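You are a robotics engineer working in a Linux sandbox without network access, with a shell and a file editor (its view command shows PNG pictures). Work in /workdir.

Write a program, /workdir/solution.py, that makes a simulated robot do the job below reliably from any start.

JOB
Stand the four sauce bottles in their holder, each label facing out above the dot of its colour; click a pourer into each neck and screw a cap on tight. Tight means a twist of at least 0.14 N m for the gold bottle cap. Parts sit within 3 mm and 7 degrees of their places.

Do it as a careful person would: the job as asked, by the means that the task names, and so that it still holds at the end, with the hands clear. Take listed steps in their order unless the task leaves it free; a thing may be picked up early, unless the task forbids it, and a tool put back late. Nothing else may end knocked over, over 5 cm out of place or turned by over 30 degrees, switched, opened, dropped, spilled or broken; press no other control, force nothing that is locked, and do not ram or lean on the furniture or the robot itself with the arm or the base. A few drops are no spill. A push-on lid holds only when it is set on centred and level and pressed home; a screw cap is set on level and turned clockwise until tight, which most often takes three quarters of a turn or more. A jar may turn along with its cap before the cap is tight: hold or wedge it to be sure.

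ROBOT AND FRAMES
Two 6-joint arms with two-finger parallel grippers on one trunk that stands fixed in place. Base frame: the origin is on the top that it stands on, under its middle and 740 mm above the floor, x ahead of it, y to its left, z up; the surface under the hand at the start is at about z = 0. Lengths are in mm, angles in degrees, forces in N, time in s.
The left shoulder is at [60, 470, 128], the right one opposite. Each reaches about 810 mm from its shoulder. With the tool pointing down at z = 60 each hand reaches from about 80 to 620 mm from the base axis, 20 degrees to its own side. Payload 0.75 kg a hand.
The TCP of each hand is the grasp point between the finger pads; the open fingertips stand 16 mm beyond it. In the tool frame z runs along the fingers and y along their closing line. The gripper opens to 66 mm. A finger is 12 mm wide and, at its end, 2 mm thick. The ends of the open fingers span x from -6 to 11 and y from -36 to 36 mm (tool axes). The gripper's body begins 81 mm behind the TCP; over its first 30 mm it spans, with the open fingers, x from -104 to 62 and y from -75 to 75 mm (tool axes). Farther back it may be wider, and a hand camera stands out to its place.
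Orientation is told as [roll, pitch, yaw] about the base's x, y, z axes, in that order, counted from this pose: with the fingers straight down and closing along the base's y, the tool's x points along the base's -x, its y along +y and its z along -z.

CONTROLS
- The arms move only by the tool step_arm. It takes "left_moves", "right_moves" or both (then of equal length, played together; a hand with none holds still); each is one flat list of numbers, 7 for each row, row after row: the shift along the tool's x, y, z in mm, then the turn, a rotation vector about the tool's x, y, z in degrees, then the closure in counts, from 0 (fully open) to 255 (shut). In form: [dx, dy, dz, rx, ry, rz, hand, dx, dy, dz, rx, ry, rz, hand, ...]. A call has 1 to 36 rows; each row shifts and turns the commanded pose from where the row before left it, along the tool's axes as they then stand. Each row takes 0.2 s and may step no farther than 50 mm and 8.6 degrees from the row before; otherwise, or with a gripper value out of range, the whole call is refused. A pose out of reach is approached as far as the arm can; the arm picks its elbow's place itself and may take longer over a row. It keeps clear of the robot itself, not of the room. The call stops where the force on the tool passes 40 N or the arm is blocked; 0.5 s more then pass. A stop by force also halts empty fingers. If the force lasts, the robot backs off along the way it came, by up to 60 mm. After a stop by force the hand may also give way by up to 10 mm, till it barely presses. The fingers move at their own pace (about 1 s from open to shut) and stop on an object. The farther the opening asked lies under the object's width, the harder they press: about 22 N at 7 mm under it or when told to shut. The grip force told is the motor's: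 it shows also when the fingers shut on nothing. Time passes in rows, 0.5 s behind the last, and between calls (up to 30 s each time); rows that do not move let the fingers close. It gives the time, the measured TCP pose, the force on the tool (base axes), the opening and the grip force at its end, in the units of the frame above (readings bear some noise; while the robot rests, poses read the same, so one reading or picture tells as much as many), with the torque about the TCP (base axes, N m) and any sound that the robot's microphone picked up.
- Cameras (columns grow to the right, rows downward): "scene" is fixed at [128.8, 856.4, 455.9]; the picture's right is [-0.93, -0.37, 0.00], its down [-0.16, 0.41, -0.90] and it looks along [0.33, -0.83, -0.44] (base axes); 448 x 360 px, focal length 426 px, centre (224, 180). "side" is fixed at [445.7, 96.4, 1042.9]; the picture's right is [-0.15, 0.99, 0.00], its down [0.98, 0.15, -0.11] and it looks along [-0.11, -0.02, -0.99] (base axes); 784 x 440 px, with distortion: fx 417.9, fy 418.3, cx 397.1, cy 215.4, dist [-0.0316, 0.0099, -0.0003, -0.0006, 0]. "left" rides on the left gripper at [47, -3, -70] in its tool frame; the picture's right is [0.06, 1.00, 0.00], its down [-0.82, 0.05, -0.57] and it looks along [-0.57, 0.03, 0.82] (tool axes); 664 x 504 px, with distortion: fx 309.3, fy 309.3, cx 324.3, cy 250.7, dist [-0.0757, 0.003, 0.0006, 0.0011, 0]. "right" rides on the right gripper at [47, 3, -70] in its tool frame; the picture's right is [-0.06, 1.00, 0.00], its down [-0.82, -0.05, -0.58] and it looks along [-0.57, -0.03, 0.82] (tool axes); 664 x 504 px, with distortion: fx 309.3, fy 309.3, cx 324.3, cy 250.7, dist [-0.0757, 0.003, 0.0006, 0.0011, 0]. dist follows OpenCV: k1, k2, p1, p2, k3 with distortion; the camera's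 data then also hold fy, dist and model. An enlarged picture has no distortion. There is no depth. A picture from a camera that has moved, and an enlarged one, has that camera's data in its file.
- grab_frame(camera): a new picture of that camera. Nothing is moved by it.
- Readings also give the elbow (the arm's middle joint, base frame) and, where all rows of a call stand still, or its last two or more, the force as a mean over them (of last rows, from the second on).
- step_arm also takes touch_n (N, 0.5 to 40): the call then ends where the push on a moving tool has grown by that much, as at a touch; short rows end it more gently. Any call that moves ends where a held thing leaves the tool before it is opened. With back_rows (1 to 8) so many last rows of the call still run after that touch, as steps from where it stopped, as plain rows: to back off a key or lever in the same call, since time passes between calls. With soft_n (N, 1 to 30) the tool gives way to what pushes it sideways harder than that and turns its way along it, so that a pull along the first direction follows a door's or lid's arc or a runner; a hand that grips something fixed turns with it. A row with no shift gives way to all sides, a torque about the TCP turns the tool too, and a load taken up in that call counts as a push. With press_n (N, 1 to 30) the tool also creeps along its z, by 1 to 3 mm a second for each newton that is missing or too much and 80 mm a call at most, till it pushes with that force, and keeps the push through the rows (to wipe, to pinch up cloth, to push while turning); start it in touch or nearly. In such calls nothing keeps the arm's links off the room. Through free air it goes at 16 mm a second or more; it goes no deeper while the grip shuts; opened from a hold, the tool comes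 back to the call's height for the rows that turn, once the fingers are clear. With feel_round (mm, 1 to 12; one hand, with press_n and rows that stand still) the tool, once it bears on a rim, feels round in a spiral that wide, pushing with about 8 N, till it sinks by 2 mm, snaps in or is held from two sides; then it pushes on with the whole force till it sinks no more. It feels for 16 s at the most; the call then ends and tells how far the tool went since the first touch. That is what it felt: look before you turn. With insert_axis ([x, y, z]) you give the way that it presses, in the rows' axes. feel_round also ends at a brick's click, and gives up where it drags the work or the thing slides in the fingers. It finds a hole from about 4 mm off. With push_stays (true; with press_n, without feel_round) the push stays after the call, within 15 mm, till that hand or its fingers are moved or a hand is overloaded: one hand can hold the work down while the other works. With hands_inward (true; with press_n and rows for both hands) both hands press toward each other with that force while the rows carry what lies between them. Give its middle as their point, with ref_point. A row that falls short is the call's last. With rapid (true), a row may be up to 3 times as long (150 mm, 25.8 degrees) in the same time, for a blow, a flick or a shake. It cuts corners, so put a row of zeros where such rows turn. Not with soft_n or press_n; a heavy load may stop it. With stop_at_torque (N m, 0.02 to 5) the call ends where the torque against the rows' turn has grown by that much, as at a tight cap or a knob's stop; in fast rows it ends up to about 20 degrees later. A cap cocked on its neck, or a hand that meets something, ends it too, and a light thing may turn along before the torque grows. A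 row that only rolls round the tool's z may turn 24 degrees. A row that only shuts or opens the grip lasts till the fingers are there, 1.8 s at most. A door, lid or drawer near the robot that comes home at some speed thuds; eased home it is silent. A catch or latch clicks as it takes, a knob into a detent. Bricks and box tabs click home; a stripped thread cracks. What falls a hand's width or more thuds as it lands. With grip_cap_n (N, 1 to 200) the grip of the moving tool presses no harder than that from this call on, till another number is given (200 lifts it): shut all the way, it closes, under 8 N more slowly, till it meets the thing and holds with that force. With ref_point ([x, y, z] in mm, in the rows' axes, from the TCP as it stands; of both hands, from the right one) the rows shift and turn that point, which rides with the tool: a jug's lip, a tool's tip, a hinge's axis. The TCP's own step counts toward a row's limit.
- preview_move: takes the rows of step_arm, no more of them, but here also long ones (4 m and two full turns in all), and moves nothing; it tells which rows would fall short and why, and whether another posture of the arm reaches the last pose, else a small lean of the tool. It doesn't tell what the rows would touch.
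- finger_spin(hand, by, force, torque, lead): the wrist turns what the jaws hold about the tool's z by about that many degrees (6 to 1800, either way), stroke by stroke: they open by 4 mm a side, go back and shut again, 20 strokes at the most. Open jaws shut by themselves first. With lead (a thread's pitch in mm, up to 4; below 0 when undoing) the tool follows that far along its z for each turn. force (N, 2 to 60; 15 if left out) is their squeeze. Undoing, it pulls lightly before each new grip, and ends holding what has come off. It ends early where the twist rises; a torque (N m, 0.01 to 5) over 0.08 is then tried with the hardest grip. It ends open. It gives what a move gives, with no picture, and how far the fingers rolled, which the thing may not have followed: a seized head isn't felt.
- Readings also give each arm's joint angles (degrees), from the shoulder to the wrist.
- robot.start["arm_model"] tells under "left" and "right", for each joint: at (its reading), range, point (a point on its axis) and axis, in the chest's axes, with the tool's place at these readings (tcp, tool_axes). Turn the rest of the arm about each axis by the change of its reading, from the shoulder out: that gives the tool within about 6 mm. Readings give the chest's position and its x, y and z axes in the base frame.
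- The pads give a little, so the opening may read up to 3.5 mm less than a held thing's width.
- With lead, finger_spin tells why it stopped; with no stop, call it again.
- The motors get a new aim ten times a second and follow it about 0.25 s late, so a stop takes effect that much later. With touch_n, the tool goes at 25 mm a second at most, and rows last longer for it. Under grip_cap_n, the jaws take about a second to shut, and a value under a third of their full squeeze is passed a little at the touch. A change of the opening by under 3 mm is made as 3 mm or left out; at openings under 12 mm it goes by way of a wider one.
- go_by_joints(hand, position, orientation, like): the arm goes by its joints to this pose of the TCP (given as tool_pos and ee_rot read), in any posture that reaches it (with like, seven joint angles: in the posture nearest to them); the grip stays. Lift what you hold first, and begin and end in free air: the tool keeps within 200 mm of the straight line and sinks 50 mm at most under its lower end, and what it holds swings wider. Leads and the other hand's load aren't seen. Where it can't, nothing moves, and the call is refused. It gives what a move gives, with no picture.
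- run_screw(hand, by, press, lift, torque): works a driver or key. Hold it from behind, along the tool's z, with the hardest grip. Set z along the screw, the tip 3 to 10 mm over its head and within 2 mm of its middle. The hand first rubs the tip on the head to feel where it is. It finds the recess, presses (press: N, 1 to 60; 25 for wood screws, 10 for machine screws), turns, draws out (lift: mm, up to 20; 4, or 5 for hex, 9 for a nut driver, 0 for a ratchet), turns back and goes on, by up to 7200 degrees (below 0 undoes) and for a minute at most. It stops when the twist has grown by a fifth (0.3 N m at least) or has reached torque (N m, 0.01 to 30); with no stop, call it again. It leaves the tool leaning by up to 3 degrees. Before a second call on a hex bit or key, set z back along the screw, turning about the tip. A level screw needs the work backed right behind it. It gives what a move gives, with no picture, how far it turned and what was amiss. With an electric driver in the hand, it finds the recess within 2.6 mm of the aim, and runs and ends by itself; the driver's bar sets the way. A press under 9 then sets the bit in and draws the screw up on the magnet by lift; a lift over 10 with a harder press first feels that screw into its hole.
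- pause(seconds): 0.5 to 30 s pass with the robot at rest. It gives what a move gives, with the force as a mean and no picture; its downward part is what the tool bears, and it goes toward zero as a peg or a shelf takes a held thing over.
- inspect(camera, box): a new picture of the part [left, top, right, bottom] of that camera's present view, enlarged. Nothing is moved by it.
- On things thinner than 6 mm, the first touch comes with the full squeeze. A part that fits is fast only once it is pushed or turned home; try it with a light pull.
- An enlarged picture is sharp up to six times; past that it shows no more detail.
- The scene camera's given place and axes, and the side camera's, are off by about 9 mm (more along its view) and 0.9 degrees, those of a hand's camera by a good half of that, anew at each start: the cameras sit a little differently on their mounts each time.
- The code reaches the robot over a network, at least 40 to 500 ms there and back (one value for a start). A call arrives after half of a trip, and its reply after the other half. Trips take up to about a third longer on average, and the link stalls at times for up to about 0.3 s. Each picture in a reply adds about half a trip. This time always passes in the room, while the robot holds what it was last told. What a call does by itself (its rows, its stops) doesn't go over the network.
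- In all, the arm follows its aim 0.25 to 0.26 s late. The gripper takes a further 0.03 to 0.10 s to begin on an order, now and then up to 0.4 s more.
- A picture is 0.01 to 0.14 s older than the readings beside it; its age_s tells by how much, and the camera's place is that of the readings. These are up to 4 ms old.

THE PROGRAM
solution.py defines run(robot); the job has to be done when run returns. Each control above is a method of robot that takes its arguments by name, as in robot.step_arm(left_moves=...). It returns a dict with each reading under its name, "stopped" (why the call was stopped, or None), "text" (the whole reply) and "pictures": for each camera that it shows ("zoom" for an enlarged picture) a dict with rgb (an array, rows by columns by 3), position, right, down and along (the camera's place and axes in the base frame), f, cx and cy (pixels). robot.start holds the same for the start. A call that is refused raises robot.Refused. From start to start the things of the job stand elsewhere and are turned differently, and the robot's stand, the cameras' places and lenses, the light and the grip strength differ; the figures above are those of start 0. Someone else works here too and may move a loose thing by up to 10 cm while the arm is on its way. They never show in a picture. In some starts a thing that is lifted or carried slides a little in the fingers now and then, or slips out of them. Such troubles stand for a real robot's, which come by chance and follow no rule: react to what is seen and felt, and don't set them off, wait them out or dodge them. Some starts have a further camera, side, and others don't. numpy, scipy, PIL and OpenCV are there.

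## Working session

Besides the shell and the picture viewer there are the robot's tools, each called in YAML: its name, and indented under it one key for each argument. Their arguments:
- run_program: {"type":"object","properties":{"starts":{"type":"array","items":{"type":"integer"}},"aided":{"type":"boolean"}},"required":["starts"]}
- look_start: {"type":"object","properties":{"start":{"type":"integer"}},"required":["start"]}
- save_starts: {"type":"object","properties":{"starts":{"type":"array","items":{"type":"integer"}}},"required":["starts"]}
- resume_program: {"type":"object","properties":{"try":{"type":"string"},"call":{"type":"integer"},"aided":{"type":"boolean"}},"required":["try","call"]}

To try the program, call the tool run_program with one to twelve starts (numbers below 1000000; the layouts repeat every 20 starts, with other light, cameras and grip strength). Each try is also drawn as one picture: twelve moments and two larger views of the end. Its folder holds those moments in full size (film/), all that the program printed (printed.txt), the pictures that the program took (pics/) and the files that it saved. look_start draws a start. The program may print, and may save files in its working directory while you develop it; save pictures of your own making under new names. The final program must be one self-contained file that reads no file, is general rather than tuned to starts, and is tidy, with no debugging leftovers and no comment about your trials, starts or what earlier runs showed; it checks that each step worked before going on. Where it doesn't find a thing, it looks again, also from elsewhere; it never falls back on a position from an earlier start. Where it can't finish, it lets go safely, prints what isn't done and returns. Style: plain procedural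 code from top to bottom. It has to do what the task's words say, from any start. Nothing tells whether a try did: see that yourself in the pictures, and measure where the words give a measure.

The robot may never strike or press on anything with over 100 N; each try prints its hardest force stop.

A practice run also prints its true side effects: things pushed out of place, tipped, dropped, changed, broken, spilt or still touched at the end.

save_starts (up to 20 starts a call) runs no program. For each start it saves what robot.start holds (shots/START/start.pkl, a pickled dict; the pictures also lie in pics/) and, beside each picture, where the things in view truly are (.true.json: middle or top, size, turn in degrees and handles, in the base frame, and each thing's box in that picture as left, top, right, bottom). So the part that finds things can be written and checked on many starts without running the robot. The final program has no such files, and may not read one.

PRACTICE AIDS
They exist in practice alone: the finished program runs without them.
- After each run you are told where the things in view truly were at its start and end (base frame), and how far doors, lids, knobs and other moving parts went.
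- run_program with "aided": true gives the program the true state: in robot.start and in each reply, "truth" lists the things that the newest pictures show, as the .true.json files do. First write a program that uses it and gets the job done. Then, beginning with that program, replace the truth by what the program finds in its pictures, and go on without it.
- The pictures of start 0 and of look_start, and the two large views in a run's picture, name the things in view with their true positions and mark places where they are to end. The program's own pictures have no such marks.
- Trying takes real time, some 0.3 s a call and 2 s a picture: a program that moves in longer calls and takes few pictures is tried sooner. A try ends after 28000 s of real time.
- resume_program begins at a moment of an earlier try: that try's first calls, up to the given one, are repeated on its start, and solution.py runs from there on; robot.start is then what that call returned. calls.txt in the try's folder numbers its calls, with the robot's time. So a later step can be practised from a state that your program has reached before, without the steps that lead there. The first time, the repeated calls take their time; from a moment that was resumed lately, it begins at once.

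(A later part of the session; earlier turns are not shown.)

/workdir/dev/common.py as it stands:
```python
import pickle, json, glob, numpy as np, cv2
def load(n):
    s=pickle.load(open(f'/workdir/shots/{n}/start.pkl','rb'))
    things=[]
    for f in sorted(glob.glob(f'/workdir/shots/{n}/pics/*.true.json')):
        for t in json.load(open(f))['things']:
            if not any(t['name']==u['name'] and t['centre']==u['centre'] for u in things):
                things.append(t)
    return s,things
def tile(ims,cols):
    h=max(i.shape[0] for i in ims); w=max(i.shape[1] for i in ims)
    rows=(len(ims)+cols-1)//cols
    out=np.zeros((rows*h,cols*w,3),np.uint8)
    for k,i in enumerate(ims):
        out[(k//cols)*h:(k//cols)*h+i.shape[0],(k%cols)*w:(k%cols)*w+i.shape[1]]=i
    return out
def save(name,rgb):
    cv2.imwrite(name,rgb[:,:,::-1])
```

View /workdir/view/side_a.png

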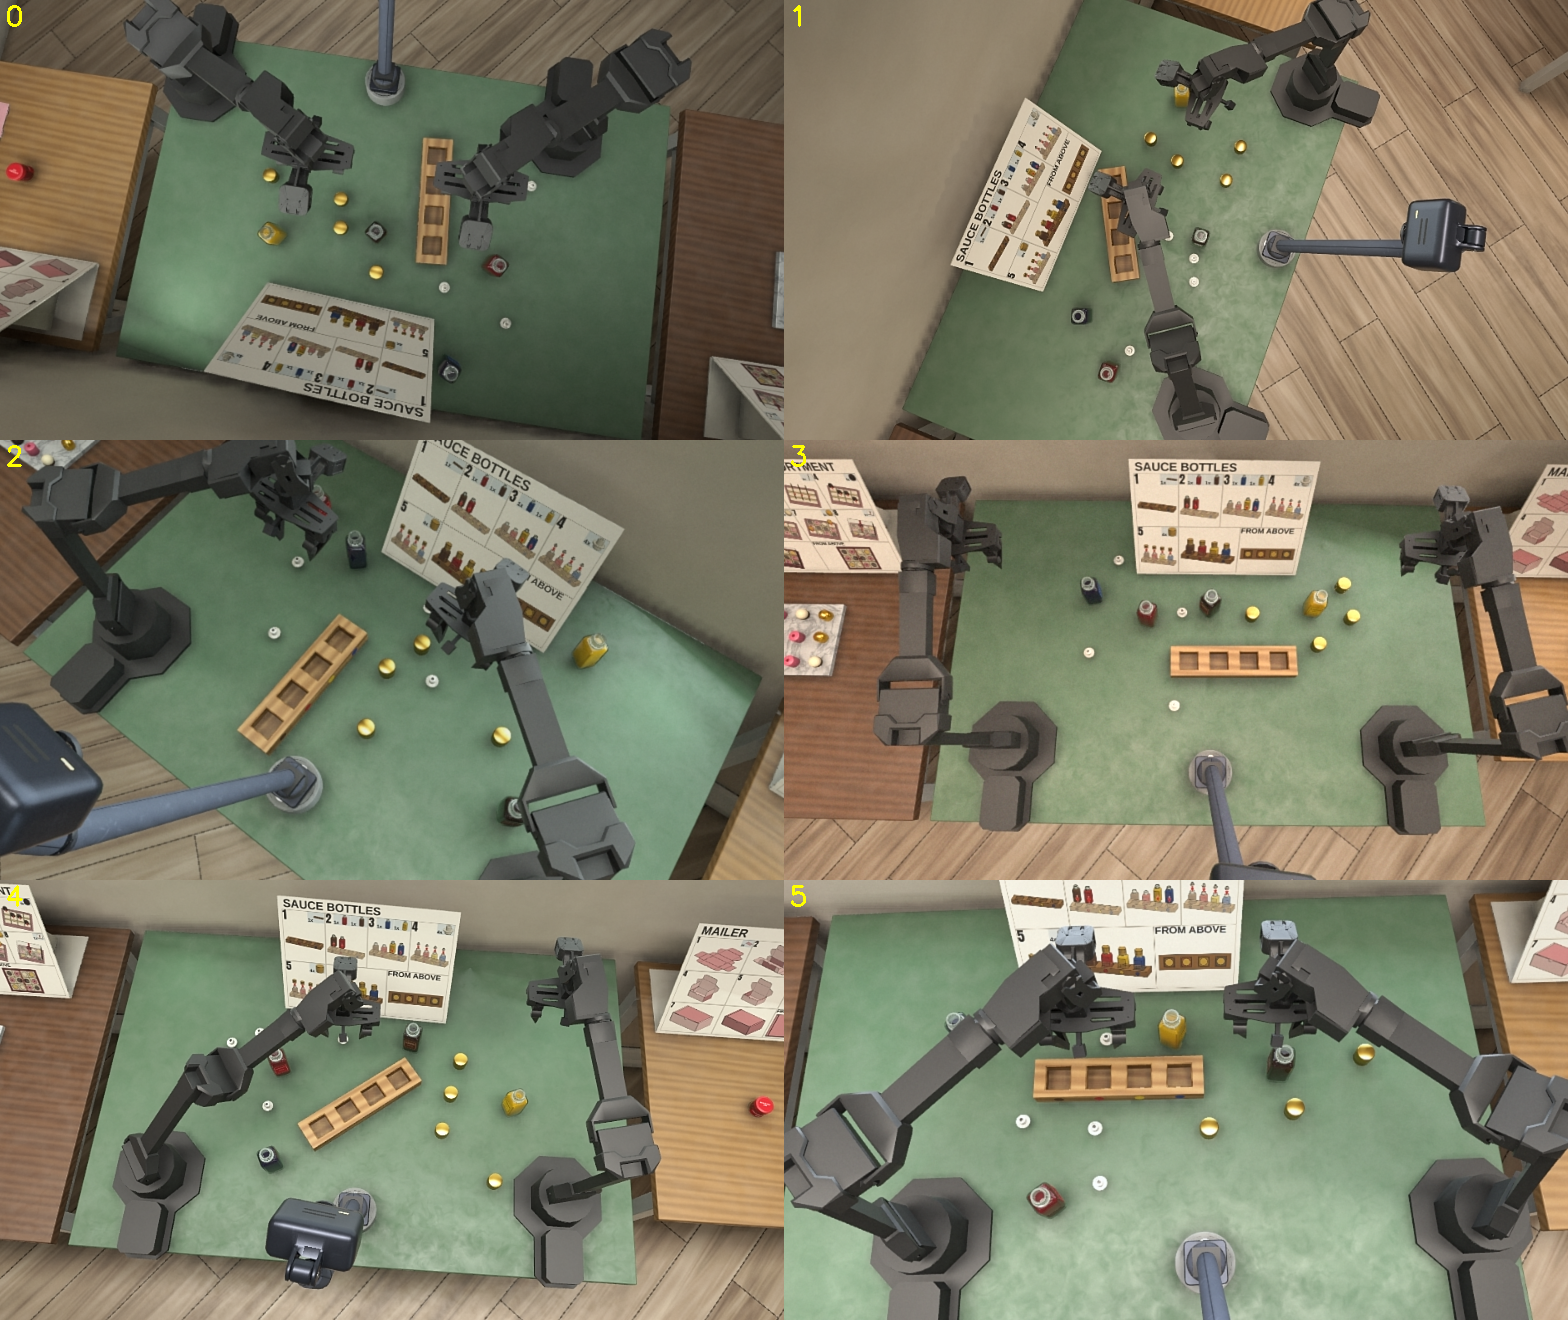

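View /workdir/view/scene.png

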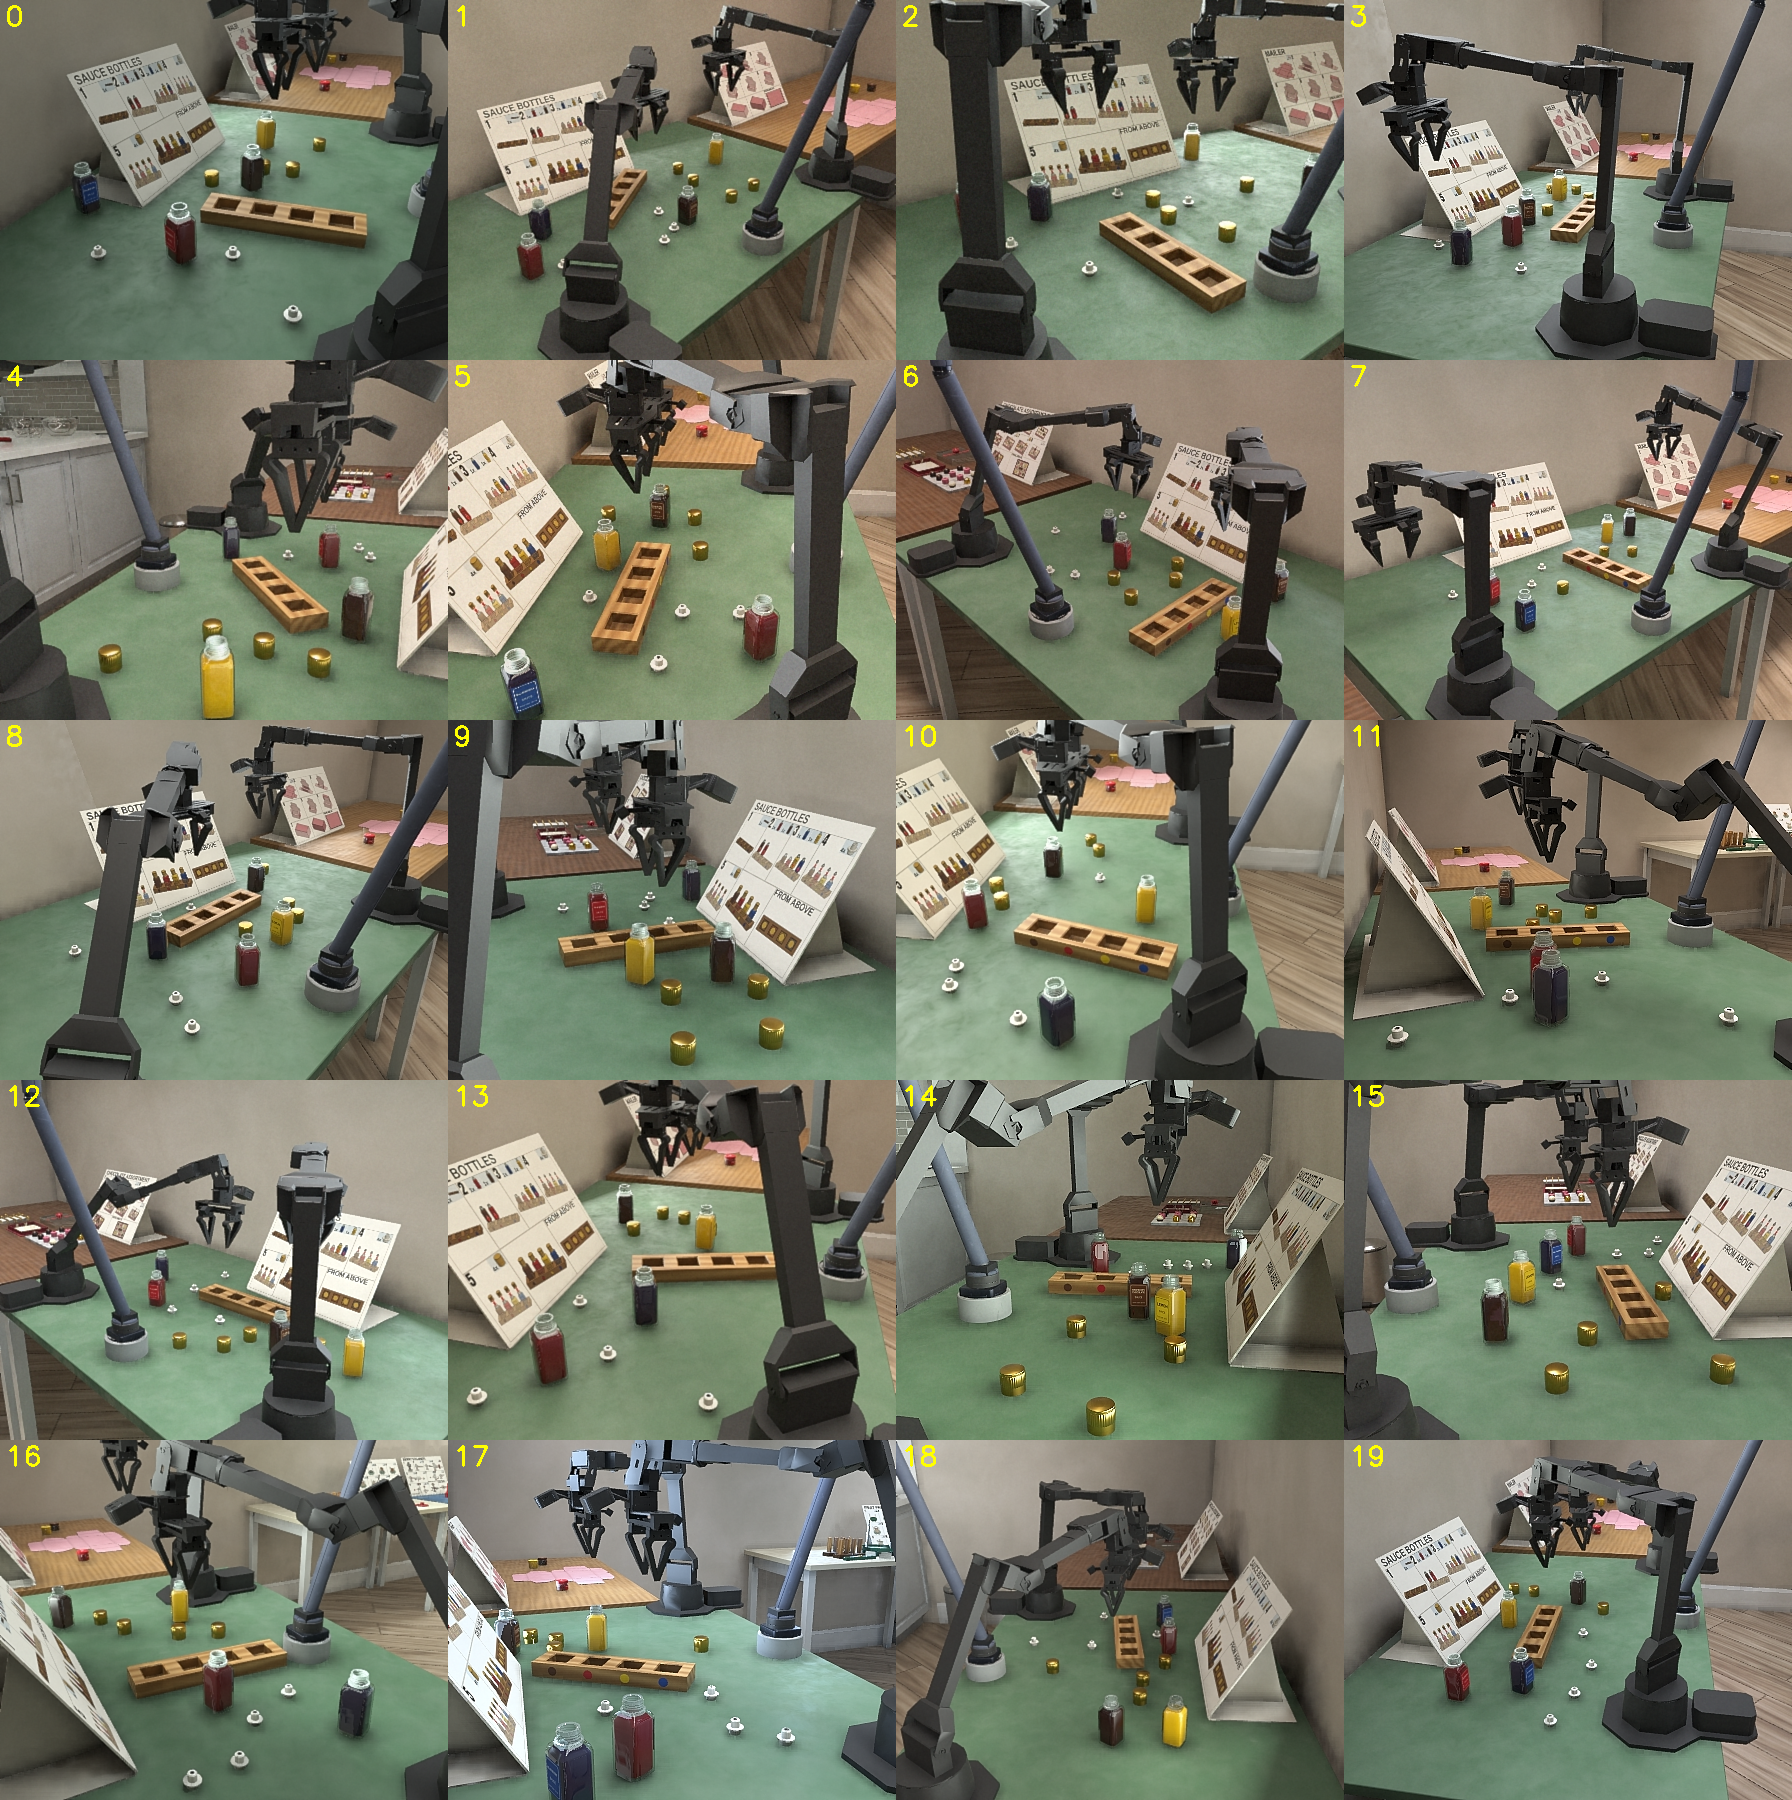

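View /workdir/view/left.png

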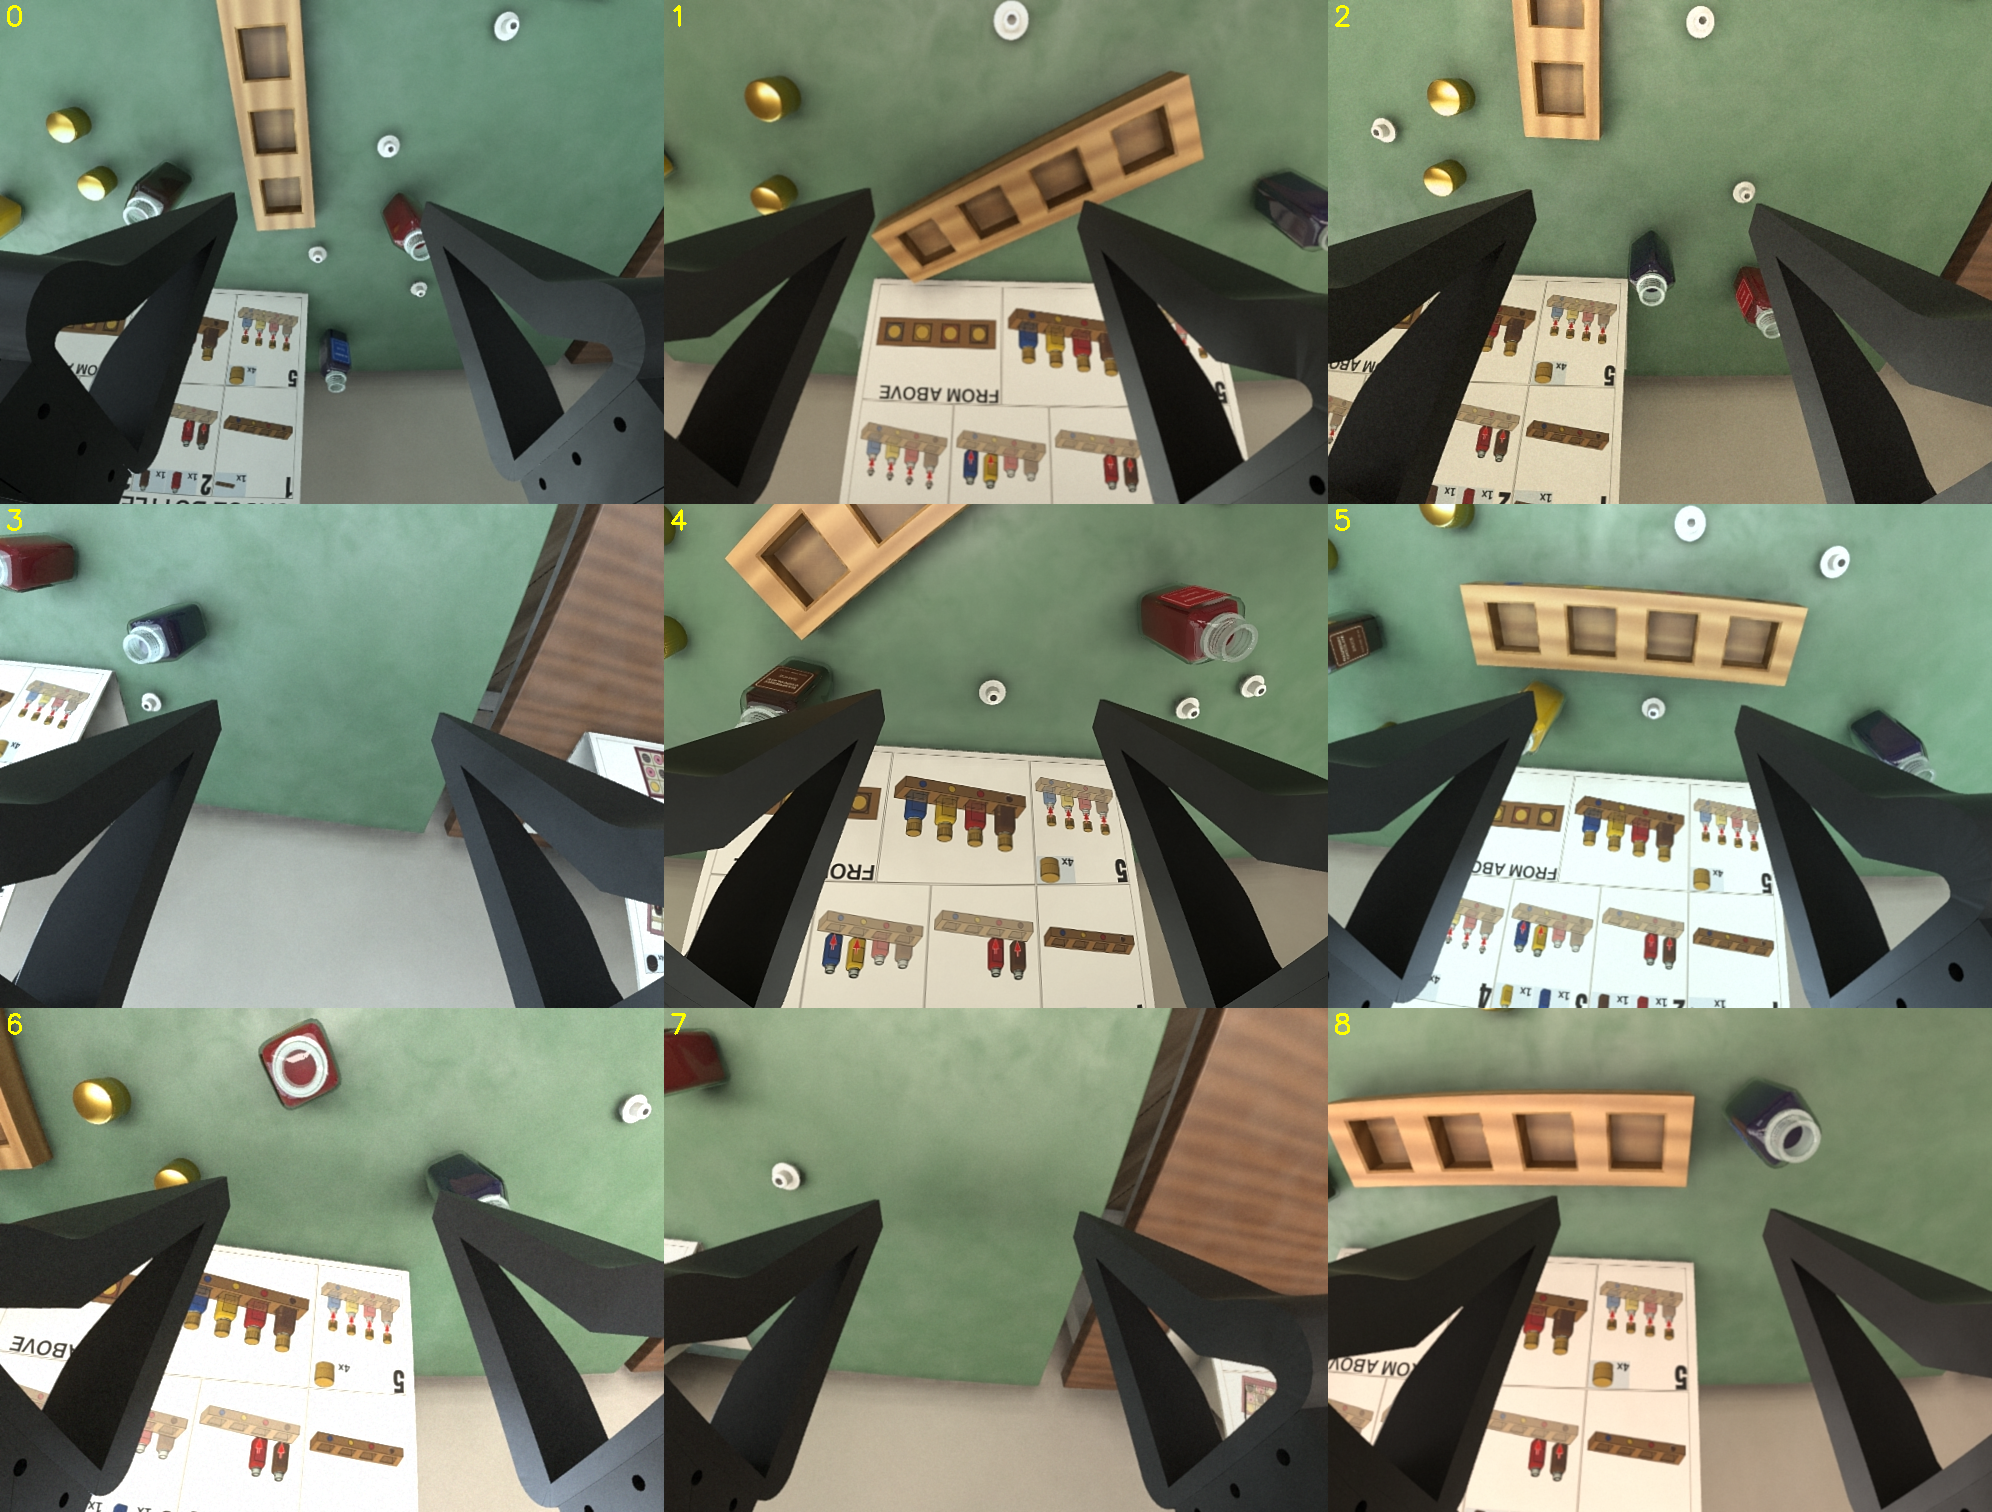

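```bash
cd /workdir; cat > solution.py <<'EOF'
import time, numpy as np, pickle
from scipy.spatial.transform import Rotation as Rot
R0=np.diag([-1.,1,-1])
def pose(r,h):
    return np.array(r[h+'_tool_pos'],float), Rot.from_euler('xyz',r[h+'_ee_rot'],degrees=True).as_matrix()@R0
def rows(p,R,p2,R2,g,step=30,ang=7):
    rv=Rot.from_matrix(R.T@R2).as_rotvec()
    n=int(max(1,np.ceil(np.linalg.norm(p2-p)/step),np.ceil(np.degrees(np.linalg.norm(rv))/ang)))
    out=[]
    for i in range(n):
        Ri=R@Rot.from_rotvec(rv*i/n).as_matrix()
        out+=list(Ri.T@(p2-p)/n)+list(np.degrees(rv)/n)+[g]
    return [float(x) for x in out]
def run(robot):
    r=robot.start
    print(list(r.keys()))
    print(r.get('truth'))
    t=time.time()
    p,R=pose(r,'left')
    r=robot.step_arm(left_moves=rows(p,R,np.array([332,301,150.]),R0,0))
    print(time.time()-t); print(r['text']); print(list(r.keys()), list(r['pictures']))
    t=time.time()
    r=robot.pause(seconds=0.5)
    print(time.time()-t); print(r['text'][:300]); print(list(r.keys()))
    t=time.time()
    r=robot.step_arm(left_moves=[0,0,0,0,0,0,0])
    print(time.time()-t); print(r['text'][:300])
    t=time.time()
    r=robot.grab_frame(camera='left')
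    print(time.time()-t); print(r['text']); print(list(r.keys()))
    t=time.time()
    r=robot.inspect(camera='left',box=[200,50,440,250])
    print(time.time()-t); print(r['text']); print({k:(v if k!='rgb' else v.shape) for k,v in r['pictures']['zoom'].items()})
    for b in ([160,195,205,270],[215,240,250,268],[200,165,222,190],[65,160,110,220],[195,185,375,255]):
        t=time.time()
        r=robot.inspect(camera='scene',box=b)
        print(time.time()-t); print({k:(v if k!='rgb' else v.shape) for k,v in r['pictures']['zoom'].items()})
    t=time.time()
    r=robot.preview_move(left_moves=[-400,-400,0,0,0,0,0])
    print(time.time()-t); print(r)
    t=time.time()
    r=robot.go_by_joints(hand='left',position=[300,200,250],orientation=[0,0,60])
    print(time.time()-t); print(r['text'])
    r=robot.go_by_joints(hand='right',position=[280,20,120],orientation=[0,30,90])
    print(r['text'])
    r=robot.inspect(camera='right',box=[0,0,664,504])
    print({k:(v if k!='rgb' else v.shape) for k,v in r['pictures']['zoom'].items()})
    r=robot.inspect(camera='side',box=[400,130,470,270])
    print({k:(v if k!='rgb' else v.shape) for k,v in r['pictures']['zoom'].items()})
EOF
```

```text
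(no output)
```

run_program:
  starts: [0]
  aided: true

```text
start 0: the program crashed; ended at 8 s after 13 calls; force stops 0; side effects: none; picture: runs/002_start0/film.png
truly, at the start (base frame, mm): oak bottle holder middle [279.0, 167.0, 16.0], turned 5.0 degrees; chocolate sauce bottle middle [382.0, 40.0, 52.0], turned -35.0 degrees; raspberry sauce bottle middle [415.0, 331.0, 52.0], turned 150.0 degrees; lemon sauce bottle middle [423.0, -207.0, 52.0], turned -32.0 degrees; blueberry sauce bottle middle [668.0, 256.0, 52.0], turned -114.0 degrees; white pourer middle [203.0, 404.0, 12.0], turned -167.0 degrees; white pourer middle [549.0, 384.0, 12.0], turned 173.0 degrees; white pourer middle [486.0, 223.0, 12.0], turned 14.0 degrees; white pourer middle [332.0, 301.0, 12.0], turned -139.0 degrees; gold bottle cap middle [474.0, 54.0, 16.0], turned 38.0 degrees; gold bottle cap middle [381.0, -50.0, 16.0], turned 118.0 degrees; gold bottle cap middle [279.0, -246.0, 16.0], turned -43.0 degrees; gold bottle cap middle [311.0, -62.0, 16.0], turned -65.0 degrees; bottling leaflet middle [650.0, -5.0, 133.0], turned -93.0 degrees
truly, at the end (base frame, mm): oak bottle holder middle [279.0, 167.0, 16.0], turned 5.0 degrees; chocolate sauce bottle middle [382.0, 40.0, 52.0], turned -35.0 degrees; raspberry sauce bottle middle [415.0, 331.0, 52.0], turned 150.0 degrees; lemon sauce bottle middle [423.0, -207.0, 52.0], turned -32.0 degrees; blueberry sauce bottle middle [668.0, 256.0, 52.0], turned -114.0 degrees; white pourer middle [203.0, 404.0, 12.0], turned -167.0 degrees; white pourer middle [549.0, 384.0, 12.0], turned 173.0 degrees; white pourer middle [486.0, 223.0, 12.0], turned 14.0 degrees; white pourer middle [332.0, 301.0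, 12.0], turned -139.0 degrees; gold bottle cap middle [474.0, 54.0, 16.0], turned 38.0 degrees; gold bottle cap middle [381.0, -50.0, 16.0], turned 118.0 degrees; gold bottle cap middle [279.0, -246.0, 16.0], turned -43.0 degrees; gold bottle cap middle [311.0, -62.0, 16.0], turned -65.0 degrees; bottling leaflet middle [650.0, -5.0, 133.0], turned -93.0 degrees
26.0, 23.0], 'yaw': -167.0, 'tilt': 0, 'foot_top_z': [0.0, 23.0]}, {'name': 'white pourer', 'centre': [549.0, 384.0, 12.0], 'size': [26.0, 26.0, 23.0], 'yaw': 173.0, 'tilt': 0, 'foot_top_z': [0.0, 23.0]}, {'name': 'white pourer', 'centre': [486.0, 223.0, 12.0], 'size': [26.0, 26.0, 23.0], 'yaw': 14.0, 'tilt': 0, 'foot_top_z': [0.0, 23.0]}, {'name': 'white pourer', 'centre': [332.0, 301.0, 12.0], 'size': [26.0, 26.0, 23.0], 'yaw': -139.0, 'tilt': 0, 'foot_top_z': [0.0, 23.0]}, {'name': 'gold bottle cap', 'centre': [474.0, 54.0, 16.0], 'size': [33.0, 33.0, 32.0], 'yaw': 38.0, 'tilt': 0, 'foot_top_z': [0.0, 32.0]}, {'name': 'gold bottle cap', 'centre': [381.0, -50.0, 16.0], 'size': [33.0, 33.0, 32.0], 'yaw': 118.0, 'tilt': 0, 'foot_top_z': [0.0, 32.0]}, {'name': 'gold bottle cap', 'centre': [279.0, -246.0, 16.0], 'size': [33.0, 33.0, 32.0], 'yaw': -43.0, 'tilt': 0, 'foot_top_z': [0.0, 32.0]}, {'name': 'gold bottle cap', 'centre': [311.0, -62.0, 16.0], 'size': [33.0, 33.0, 32.0], 'yaw': -65.0, 'tilt': 0, 'foot_top_z': [0.0, 32.0]}, {'name': 'bottling leaflet', 'centre': [650.0, -5.0, 133.0], 'size': [420.0, 193.0, 265.0], 'yaw': -93.0, 'tilt': 0, 'foot_top_z': [0.0, 265.0]}], 'pictures': {}}
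0.9259419441223145
clock: 7.9
left_tool_pos: [300.4, 202.0, 245.6]
left_ee_rot: [0.6, -0.1, 59.8]
left_force: [-6.7, 8.5, -6.1]
left_ft_torque: [-0.19, -0.28, 0.03]
left_grip_width: 66.0
left_grasp_force: 0.1
left_joint angles: [48.0, 0.6, 0.0, 86.0, 0.2, 94.0, 107.8]
left_elbow: [101.9, 423.2, 427.0]
right_tool_pos: [279.8, -78.3, 271.5]
right_ee_rot: [-0.6, 0.4, 0.1]
right_force: [1.2, 2.3, 2.1]
right_ft_torque: [-0.18, 0.0, -0.04]
right_grip_width: 66.0
right_grasp_force: 0.0
right_joint angles: [60.7, 21.2, 0.0, 52.4, 0.1, 107.2, 60.6]
right_elbow: [140.0, -327.1, 385.9]
chest position: [-0.1, 0.1, 128.0]
chest axes: [[1.0, 0.0, 0.0], [0.0, 1.0, 0.0], [0.0, 0.0, 1.0]]
Traceback (most recent call last):
  File "solution.py", line 44, in run
    r=robot.go_by_joints(hand='right',position=[280,20,120],orientation=[0,30,90])
Refused: it found no way there; nothing moved
```

```bash
cd /workdir; ls runs/002_start0 runs/002_start0/pics; cat runs/002_start0/calls.txt | cut -c1-200; cut -c1-700 runs/002_start0/printed.txt | head -120
```

```text
runs/002_start0:
calls.txt
film
film.png
pics
printed.txt
solution.py

runs/002_start0/pics:
000_left.json
000_left.png
000_right.json
000_right.png
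000_scene.json
000_scene.png
000_side.json
000_side.png
004_left.json
004_left.png
005_zoom.json
005_zoom.png
006_zoom.json
006_zoom.png
007_zoom.json
007_zoom.png
008_zoom.json
008_zoom.png
010_zoom.json
010_zoom.png
011_zoom.json
011_zoom.png
1 1.9 s step_arm
2 3.1 s pause
3 4.0 s step_arm
4 4.2 s grab_frame
5 4.4 s inspect
6 4.7 s inspect
7 5.0 s inspect
8 5.2 s inspect
9 5.5 s inspect
10 5.8 s inspect
11 6.0 s preview_move
12 7.9 s go_by_joints
['stopped', 'text', 'clock', 'left_tool_pos', 'left_ee_rot', 'left_force', 'left_ft_torque', 'left_grip_width', 'left_grasp_force', 'left_joint angles', 'left_elbow', 'right_tool_pos', 'right_ee_rot', 'right_force', 'right_ft_torque', 'right_grip_width', 'right_grasp_force', 'right_joint angles', 'right_elbow', 'chest position', 'chest axes', 'truth', 'pictures', 'arm_model']
[{'name': 'oak bottle holder', 'centre': [279.0, 167.0, 16.0], 'size': [310.0, 74.0, 32.0], 'yaw': 5.0, 'tilt': 0, 'foot_top_z': [0.0, 32.0]}, {'name': 'chocolate sauce bottle', 'centre': [382.0, 40.0, 52.0], 'size': [43.0, 43.0, 104.0], 'yaw': -35.0, 'tilt': 0, 'foot_top_z': [0.0, 104.0]}, {'name': 'raspberry sauce bottle', 'centre': [415.0, 331.0, 52.0], 'size': [43.0, 43.0, 104.0], 'yaw': 150.0, 'tilt': 0, 'foot_top_z': [0.0, 104.0]}, {'name': 'lemon sauce bottle', 'centre': [423.0, -207.0, 52.0], 'size': [43.0, 43.0, 104.0], 'yaw': -32.0, 'tilt': 0, 'foot_top_z': [0.0, 104.0]}, {'name': 'blueberry sauce bottle', 'centre': [668.0, 256.0, 52.0], 'size': [43.0, 43.0, 104.0], 'yaw': -114.0, 
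0.8646724224090576
clock: 1.9
left_tool_pos: [333.7, 298.5, 150.8]
left_ee_rot: [0.1, 0.2, 0.2]
left_force: [5.3, -3.9, 4.0]
left_ft_torque: [0.23, 0.17, 0.0]
left_grip_width: 66.0
left_grasp_force: 0.2
left_joint angles: [32.1, -4.6, 0.0, 110.3, 0.0, 74.5, 32.3]
left_elbow: [89.8, 450.9, 431.9]
right_tool_pos: [279.6, -78.2, 271.7]
right_ee_rot: [-0.6, 0.4, 0.1]
right_force: [2.9, 4.3, 2.5]
right_ft_torque: [-0.24, 0.08, -0.06]
right_grip_width: 66.0
right_grasp_force: 0.0
right_joint angles: [60.7, 21.2, 0.0, 52.3, 0.0, 107.3, 60.6]
right_elbow: [140.0, -327.1, 385.9]
left joints allow a turn about the tool's z of: [200.0, -140.0]
chest position: [-0.1, 0.1, 128.0]
chest axes: [[1.0, 0.0, 0.0], [0.0, 1.0, 0.0], [0.0, 0.0, 1.0]]
['stopped', 'text', 'clock', 'left_tool_pos', 'left_ee_rot', 'left_force', 'left_ft_torque', 'left_grip_width', 'left_grasp_force', 'left_joint angles', 'left_elbow', 'right_tool_pos', 'right_ee_rot', 'right_force', 'right_ft_torque', 'right_grip_width', 'right_grasp_force', 'right_joint angles', 'right_elbow', "left joints allow a turn about the tool's z of", 'chest position', 'chest axes', 'truth', 'pictures'] []
0.4820723533630371
clock: 3.1
left_tool_pos: [333.8, 298.6, 150.0]
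left_ee_rot: [0.1, 0.2, 0.3]
left_force: [4.9, -4.5, 2.7]
left_mean force: [5.36, -4.23, 3.12]
left_ft_torque: [0.25, 0.23, -0.03]
left_grip_width: 66.0
left_grasp_force: 0.1
left_joint angles: [32.0, -4.6, 0.0, 110.5, 0.0, 74.4, 32.2]
left_elbow: [89.
['stopped', 'text', 'clock', 'left_tool_pos', 'left_ee_rot', 'left_force', 'left_mean force', 'left_ft_torque', 'left_grip_width', 'left_grasp_force', 'left_joint angles', 'left_elbow', 'right_tool_pos', 'right_ee_rot', 'right_force', 'right_mean force', 'right_ft_torque', 'right_grip_width', 'right_grasp_force', 'right_joint angles', 'right_elbow', 'chest position', 'chest axes', 'truth', 'pictures']
0.4078359603881836
clock: 4.0
left_tool_pos: [333.7, 298.7, 149.9]
left_ee_rot: [0.1, 0.2, 0.3]
left_force: [4.6, -3.4, 2.0]
left_mean force: [4.72, -3.97, 2.46]
left_ft_torque: [0.24, 0.23, 0.01]
left_grip_width: 66.0
left_grasp_force: 0.0
left_joint angles: [32.0, -4.6, 0.0, 110.5, 0.1, 74.4, 32.2]
left_elbow: [89.8
0.8578906059265137
taken
['stopped', 'text', 'taken', 'truth', 'pictures']
0.6986169815063477
2.40 times; it has an f, cx and cy of its own
{'position': array([288.1, 296.8, 219.1]), 'right': array([-0.0632,  0.998 ,  0.0012]), 'down': array([0.819 , 0.0512, 0.5715]), 'along': array([ 0.5703,  0.0372, -0.8206]), 'f': 740.9, 'cx': 344.0, 'cy': 506.0, 'age_s': 0.083, 'rgb': (504, 664, 3)}
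0.3913595676422119
{'position': array([128.8, 856.4, 455.9]), 'right': array([-0.9287, -0.3709,  0.    ]), 'down': array([-0.1645,  0.4117, -0.8963]), 'along': array([ 0.3325, -0.8324, -0.4434]), 'f': 2042.4, 'cx': 423.2, 'cy': -72.0, 'age_s': 0.094, 'rgb': (360, 448, 3)}
0.39987754821777344
{'position': array([128.8, 856.4, 455.9]), 'right': array([-0.9287, -0.3709,  0.    ]), 'down': array([-0.1645,  0.4117, -0.8963]), 'along': array([ 0.3325, -0.8324, -0.4434]), 'f': 5446.4, 'cx': 115.2, 'cy': -767.2, 'age_s': 0.111, 'rgb': (360, 448, 3)}
0.441939115524292
{'position': array([128.8, 856.4, 455.9]), 'right': array([-0.9287, -0.3709,  0.    ]), 'down': array([-0.1645,  0.4117, -0.8963]), 'along': array([ 0.3325, -0.8324, -0.4434]), 'f': 6127.2, 'cx': 411.2, 'cy': 216.0, 'age_s': 0.082, 'rgb': (360, 448, 3)}
0.5661063194274902
{'position': array([128.8, 856.4, 455.9]), 'right': array([-0.9287, -0.3709,  0.    ]), 'down': array([-0.1645,  0.4117, -0.8963]), 'along': array([ 0.3325, -0.8324, -0.4434]), 'f': 2553.0, 'cx': 1043.0, 'cy': 120.0, 'age_s': 0.105, 'rgb': (360, 448, 3)}
0.45971179008483887
{'position': array([128.8, 856.4, 455.9]), 'right': array([-0.9287, -0.3709,  0.    ]), 'down': array([-0.1645,  0.4117, -0.8963]), 'along': array([ 0.3325, -0.8324, -0.4434]), 'f': 1059.0, 'cx': 72.2, 'cy': 80.4, 'age_s': 0.109, 'rgb': (360, 448, 3)}
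0.24347758293151855
{'stopped': None, 'text': 'left hand would fall short: row 1 (row 1: the arm is stretched; short by 322.0 mm and 0.0 degrees; no clear posture reaches the last pose from here)', 'left hand would fall short': 'row 1 (row 1: the arm is stretched; short by 322.0 mm and 0.0 degrees; no clear posture reaches the last pose from here)', 'truth': [{'name': 'oak bottle holder', 'centre': [279.0, 167.0, 16.0], 'size': [310.0, 74.0, 32.0], 'yaw': 5.0, 'tilt': 0, 'foot_top_z': [0.0, 32.0]}, {'name': 'chocolate sauce bottle', 'centre': [382.0, 40.0, 52.0], 'size': [43.0, 43.0, 104.0], 'yaw': -35.0, 'tilt': 0, 'foot_top_z': [0.0, 104.0]}, {'name': 'raspberry sauce bottle', 'centre': [415.0, 331.0, 52.0], 
0.9259419441223145
clock: 7.9
left_tool_pos: [300.4, 202.0, 245.6]
left_ee_rot: [0.6, -0.1, 59.8]
left_force: [-6.7, 8.5, -6.1]
left_ft_torque: [-0.19, -0.28, 0.03]
left_grip_width: 66.0
left_grasp_force: 0.1
left_joint angles: [48.0, 0.6, 0.0, 86.0, 0.2, 94.0, 107.8]
left_elbow: [101.9, 423.2, 427.0]
right_tool_pos: [279.8, -78.3, 271.5]
right_ee_rot: [-0.6, 0.4, 0.1]
right_force: [1.2, 2.3, 2.1]
right_ft_torque: [-0.18, 0.0, -0.04]
right_grip_width: 66.0
right_grasp_force: 0.0
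right_joint angles: [60.7, 21.2, 0.0, 52.4, 0.1, 107.2, 60.6]
right_elbow: [140.0, -327.1, 385.9]
chest position: [-0.1, 0.1, 128.0]
chest axes: [[1.0, 0.0, 0.0], [0.0, 1.0, 0.0], [0.0, 0.0, 1.0]]
Traceback (most recent call last):
  File "solution.py", line 44, in run
    r=robot.go_by_joints(hand='right',position=[280,20,120],orientation=[0,30,90])
Refused: it found no way there; nothing moved
```

```bash
cd /workdir; python3 -c "
import sys; sys.path.insert(0,'dev')
from common import *
ims=[cv2.imread(f)[:,:,::-1] for f in sorted(glob.glob('runs/002_start0/pics/0*_zoom.png'))]
ims=[cv2.resize(i,(448,340),interpolation=cv2.INTER_AREA) for i in ims]
save('view/a.png',tile(ims,3))
"
```

```text
(no output)
```

View /workdir/view/a.png

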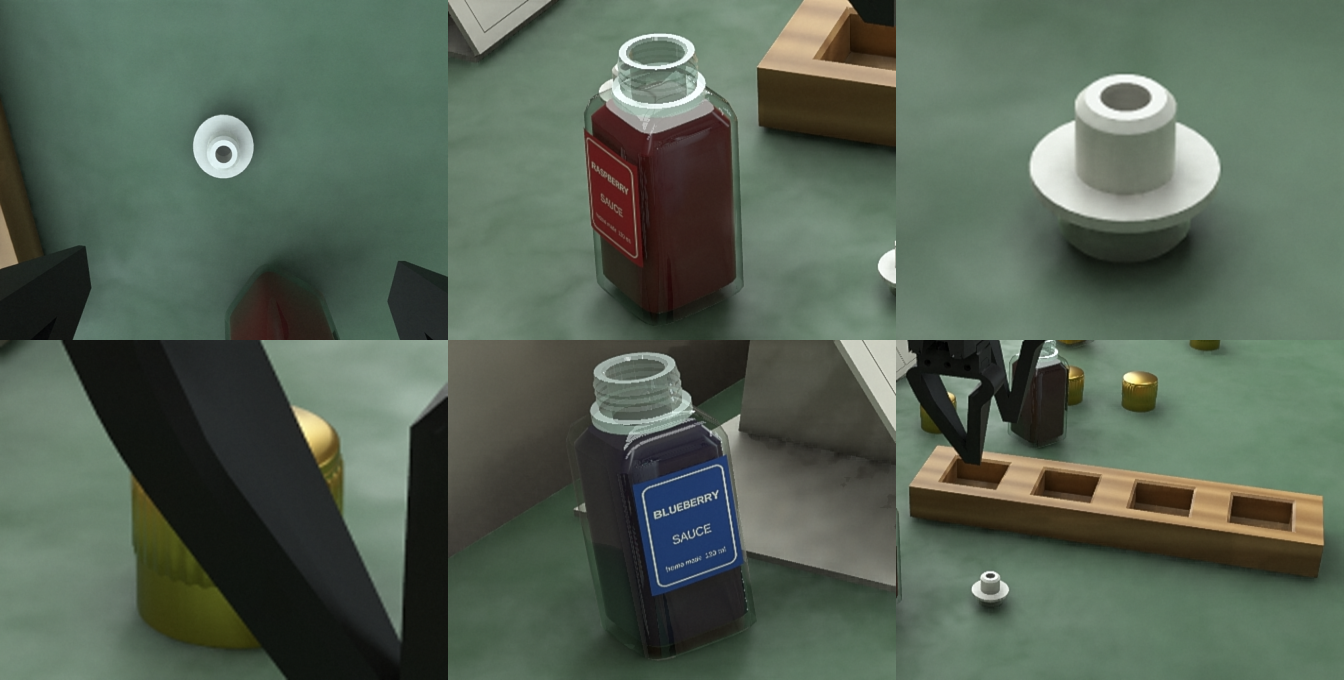

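```bash
cd /workdir; cat > dev/kin.py <<'EOF'
import time, pickle
import numpy as np, cv2
from scipy.spatial.transform import Rotation as Rot
R0=np.diag([-1.,1,-1])
def rv(v): return Rot.from_rotvec(v).as_matrix()
def Rz(d): return rv([0,0,np.radians(d)])
def tool(yaw,pitch=0,roll=0):
    return Rot.from_euler('xyz',[roll,pitch,yaw],degrees=True).as_matrix()@R0
def pose(r,h):
    return np.array(r[h+'_tool_pos'],float), Rot.from_euler('xyz',r[h+'_ee_rot'],degrees=True).as_matrix()@R0
def rows(p,R,p2,R2,g,step=30,ang=7):
    w=Rot.from_matrix(R.T@R2).as_rotvec()
    n=int(max(1,np.ceil(np.linalg.norm(p2-p)/step),np.ceil(np.degrees(np.linalg.norm(w))/ang)))
    out=[]
    for i in range(n):
        Ri=R@rv(w*i/n)
        out+=list(Ri.T@(p2-p)/n)+list(np.degrees(w)/n)+[g]
    return [float(x) for x in out]
def proj(pic,P):
    P=np.atleast_2d(P)-pic['position']
    x=P@pic['right'];y=P@pic['down'];z=P@pic['along']
    x=x/z;y=y/z
    if 'dist' in pic:
        k1,k2,p1,p2,k3=pic['dist']; r2=x*x+y*y; s=1+k1*r2+k2*r2*r2+k3*r2**3
        x,y=x*s+2*p1*x*y+p2*(r2+2*x*x),y*s+p1*(r2+2*y*y)+2*p2*x*y
    return np.stack([pic['f']*x+pic['cx'],pic.get('fy',pic['f'])*y+pic['cy']],1)
LOG=[]
def rec(tag,r):
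    LOG.append((tag,r)); return r
def dump():
    pickle.dump(LOG,open('log.pkl','wb'))
EOF
cat > dev/e2.py <<'EOF'
def run(robot):
    r=robot.start; rec('start',r)
    th=r['truth']
    for cam in ('scene','side'):
        pic=r['pictures'][cam]
        for t in th:
            c=np.array(t['centre']); rad=max(t['size'])*0.6
            if 'holder' in t['name'] or 'bottle'==t['name'].split()[-1] or cam=='scene':
                u=proj(pic,c)[0]; s=rad*pic['f']/np.linalg.norm(c-pic['position'])
                H,W=pic['rgb'].shape[:2]
                b=[max(0,u[0]-s),max(0,u[1]-s*(0.4 if 'holder' in t['name'] else 1)),min(W,u[0]+s),min(H,u[1]+s*(0.4 if 'holder' in t['name'] else 1))]
                if b[2]-b[0]>5 and b[3]-b[1]>5:
                    rec(cam+' '+t['name'],robot.inspect(camera=cam,box=[int(x) for x in b]))
    p,R=pose(r,'left')
    p2=np.array([290,110,200.])
    r=rec('mv',robot.step_arm(left_moves=rows(p,R,p2,tool(0),0)))
    r=rec('mv',robot.pause(seconds=1))
    print(r['left_tool_pos'],r['left_ee_rot'])
    rec('pic',robot.grab_frame(camera='left'))
    for ax in range(3):
        for sgn,n in ((1,5),(-1,10),(1,5)):
            for k in range(n):
                m=[0.]*7; m[ax]=1.5*sgn
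                r=rec(('step',ax,sgn),robot.step_arm(left_moves=m))
                print(ax,sgn,r['left_tool_pos'],r['left_ee_rot'],r['left_joint angles'],r['left_force'],r['clock'])
                rec('pic',robot.grab_frame(camera='left'))
    dump()
EOF
cat dev/kin.py dev/e2.py > solution.py
```

```text
(no output)
```

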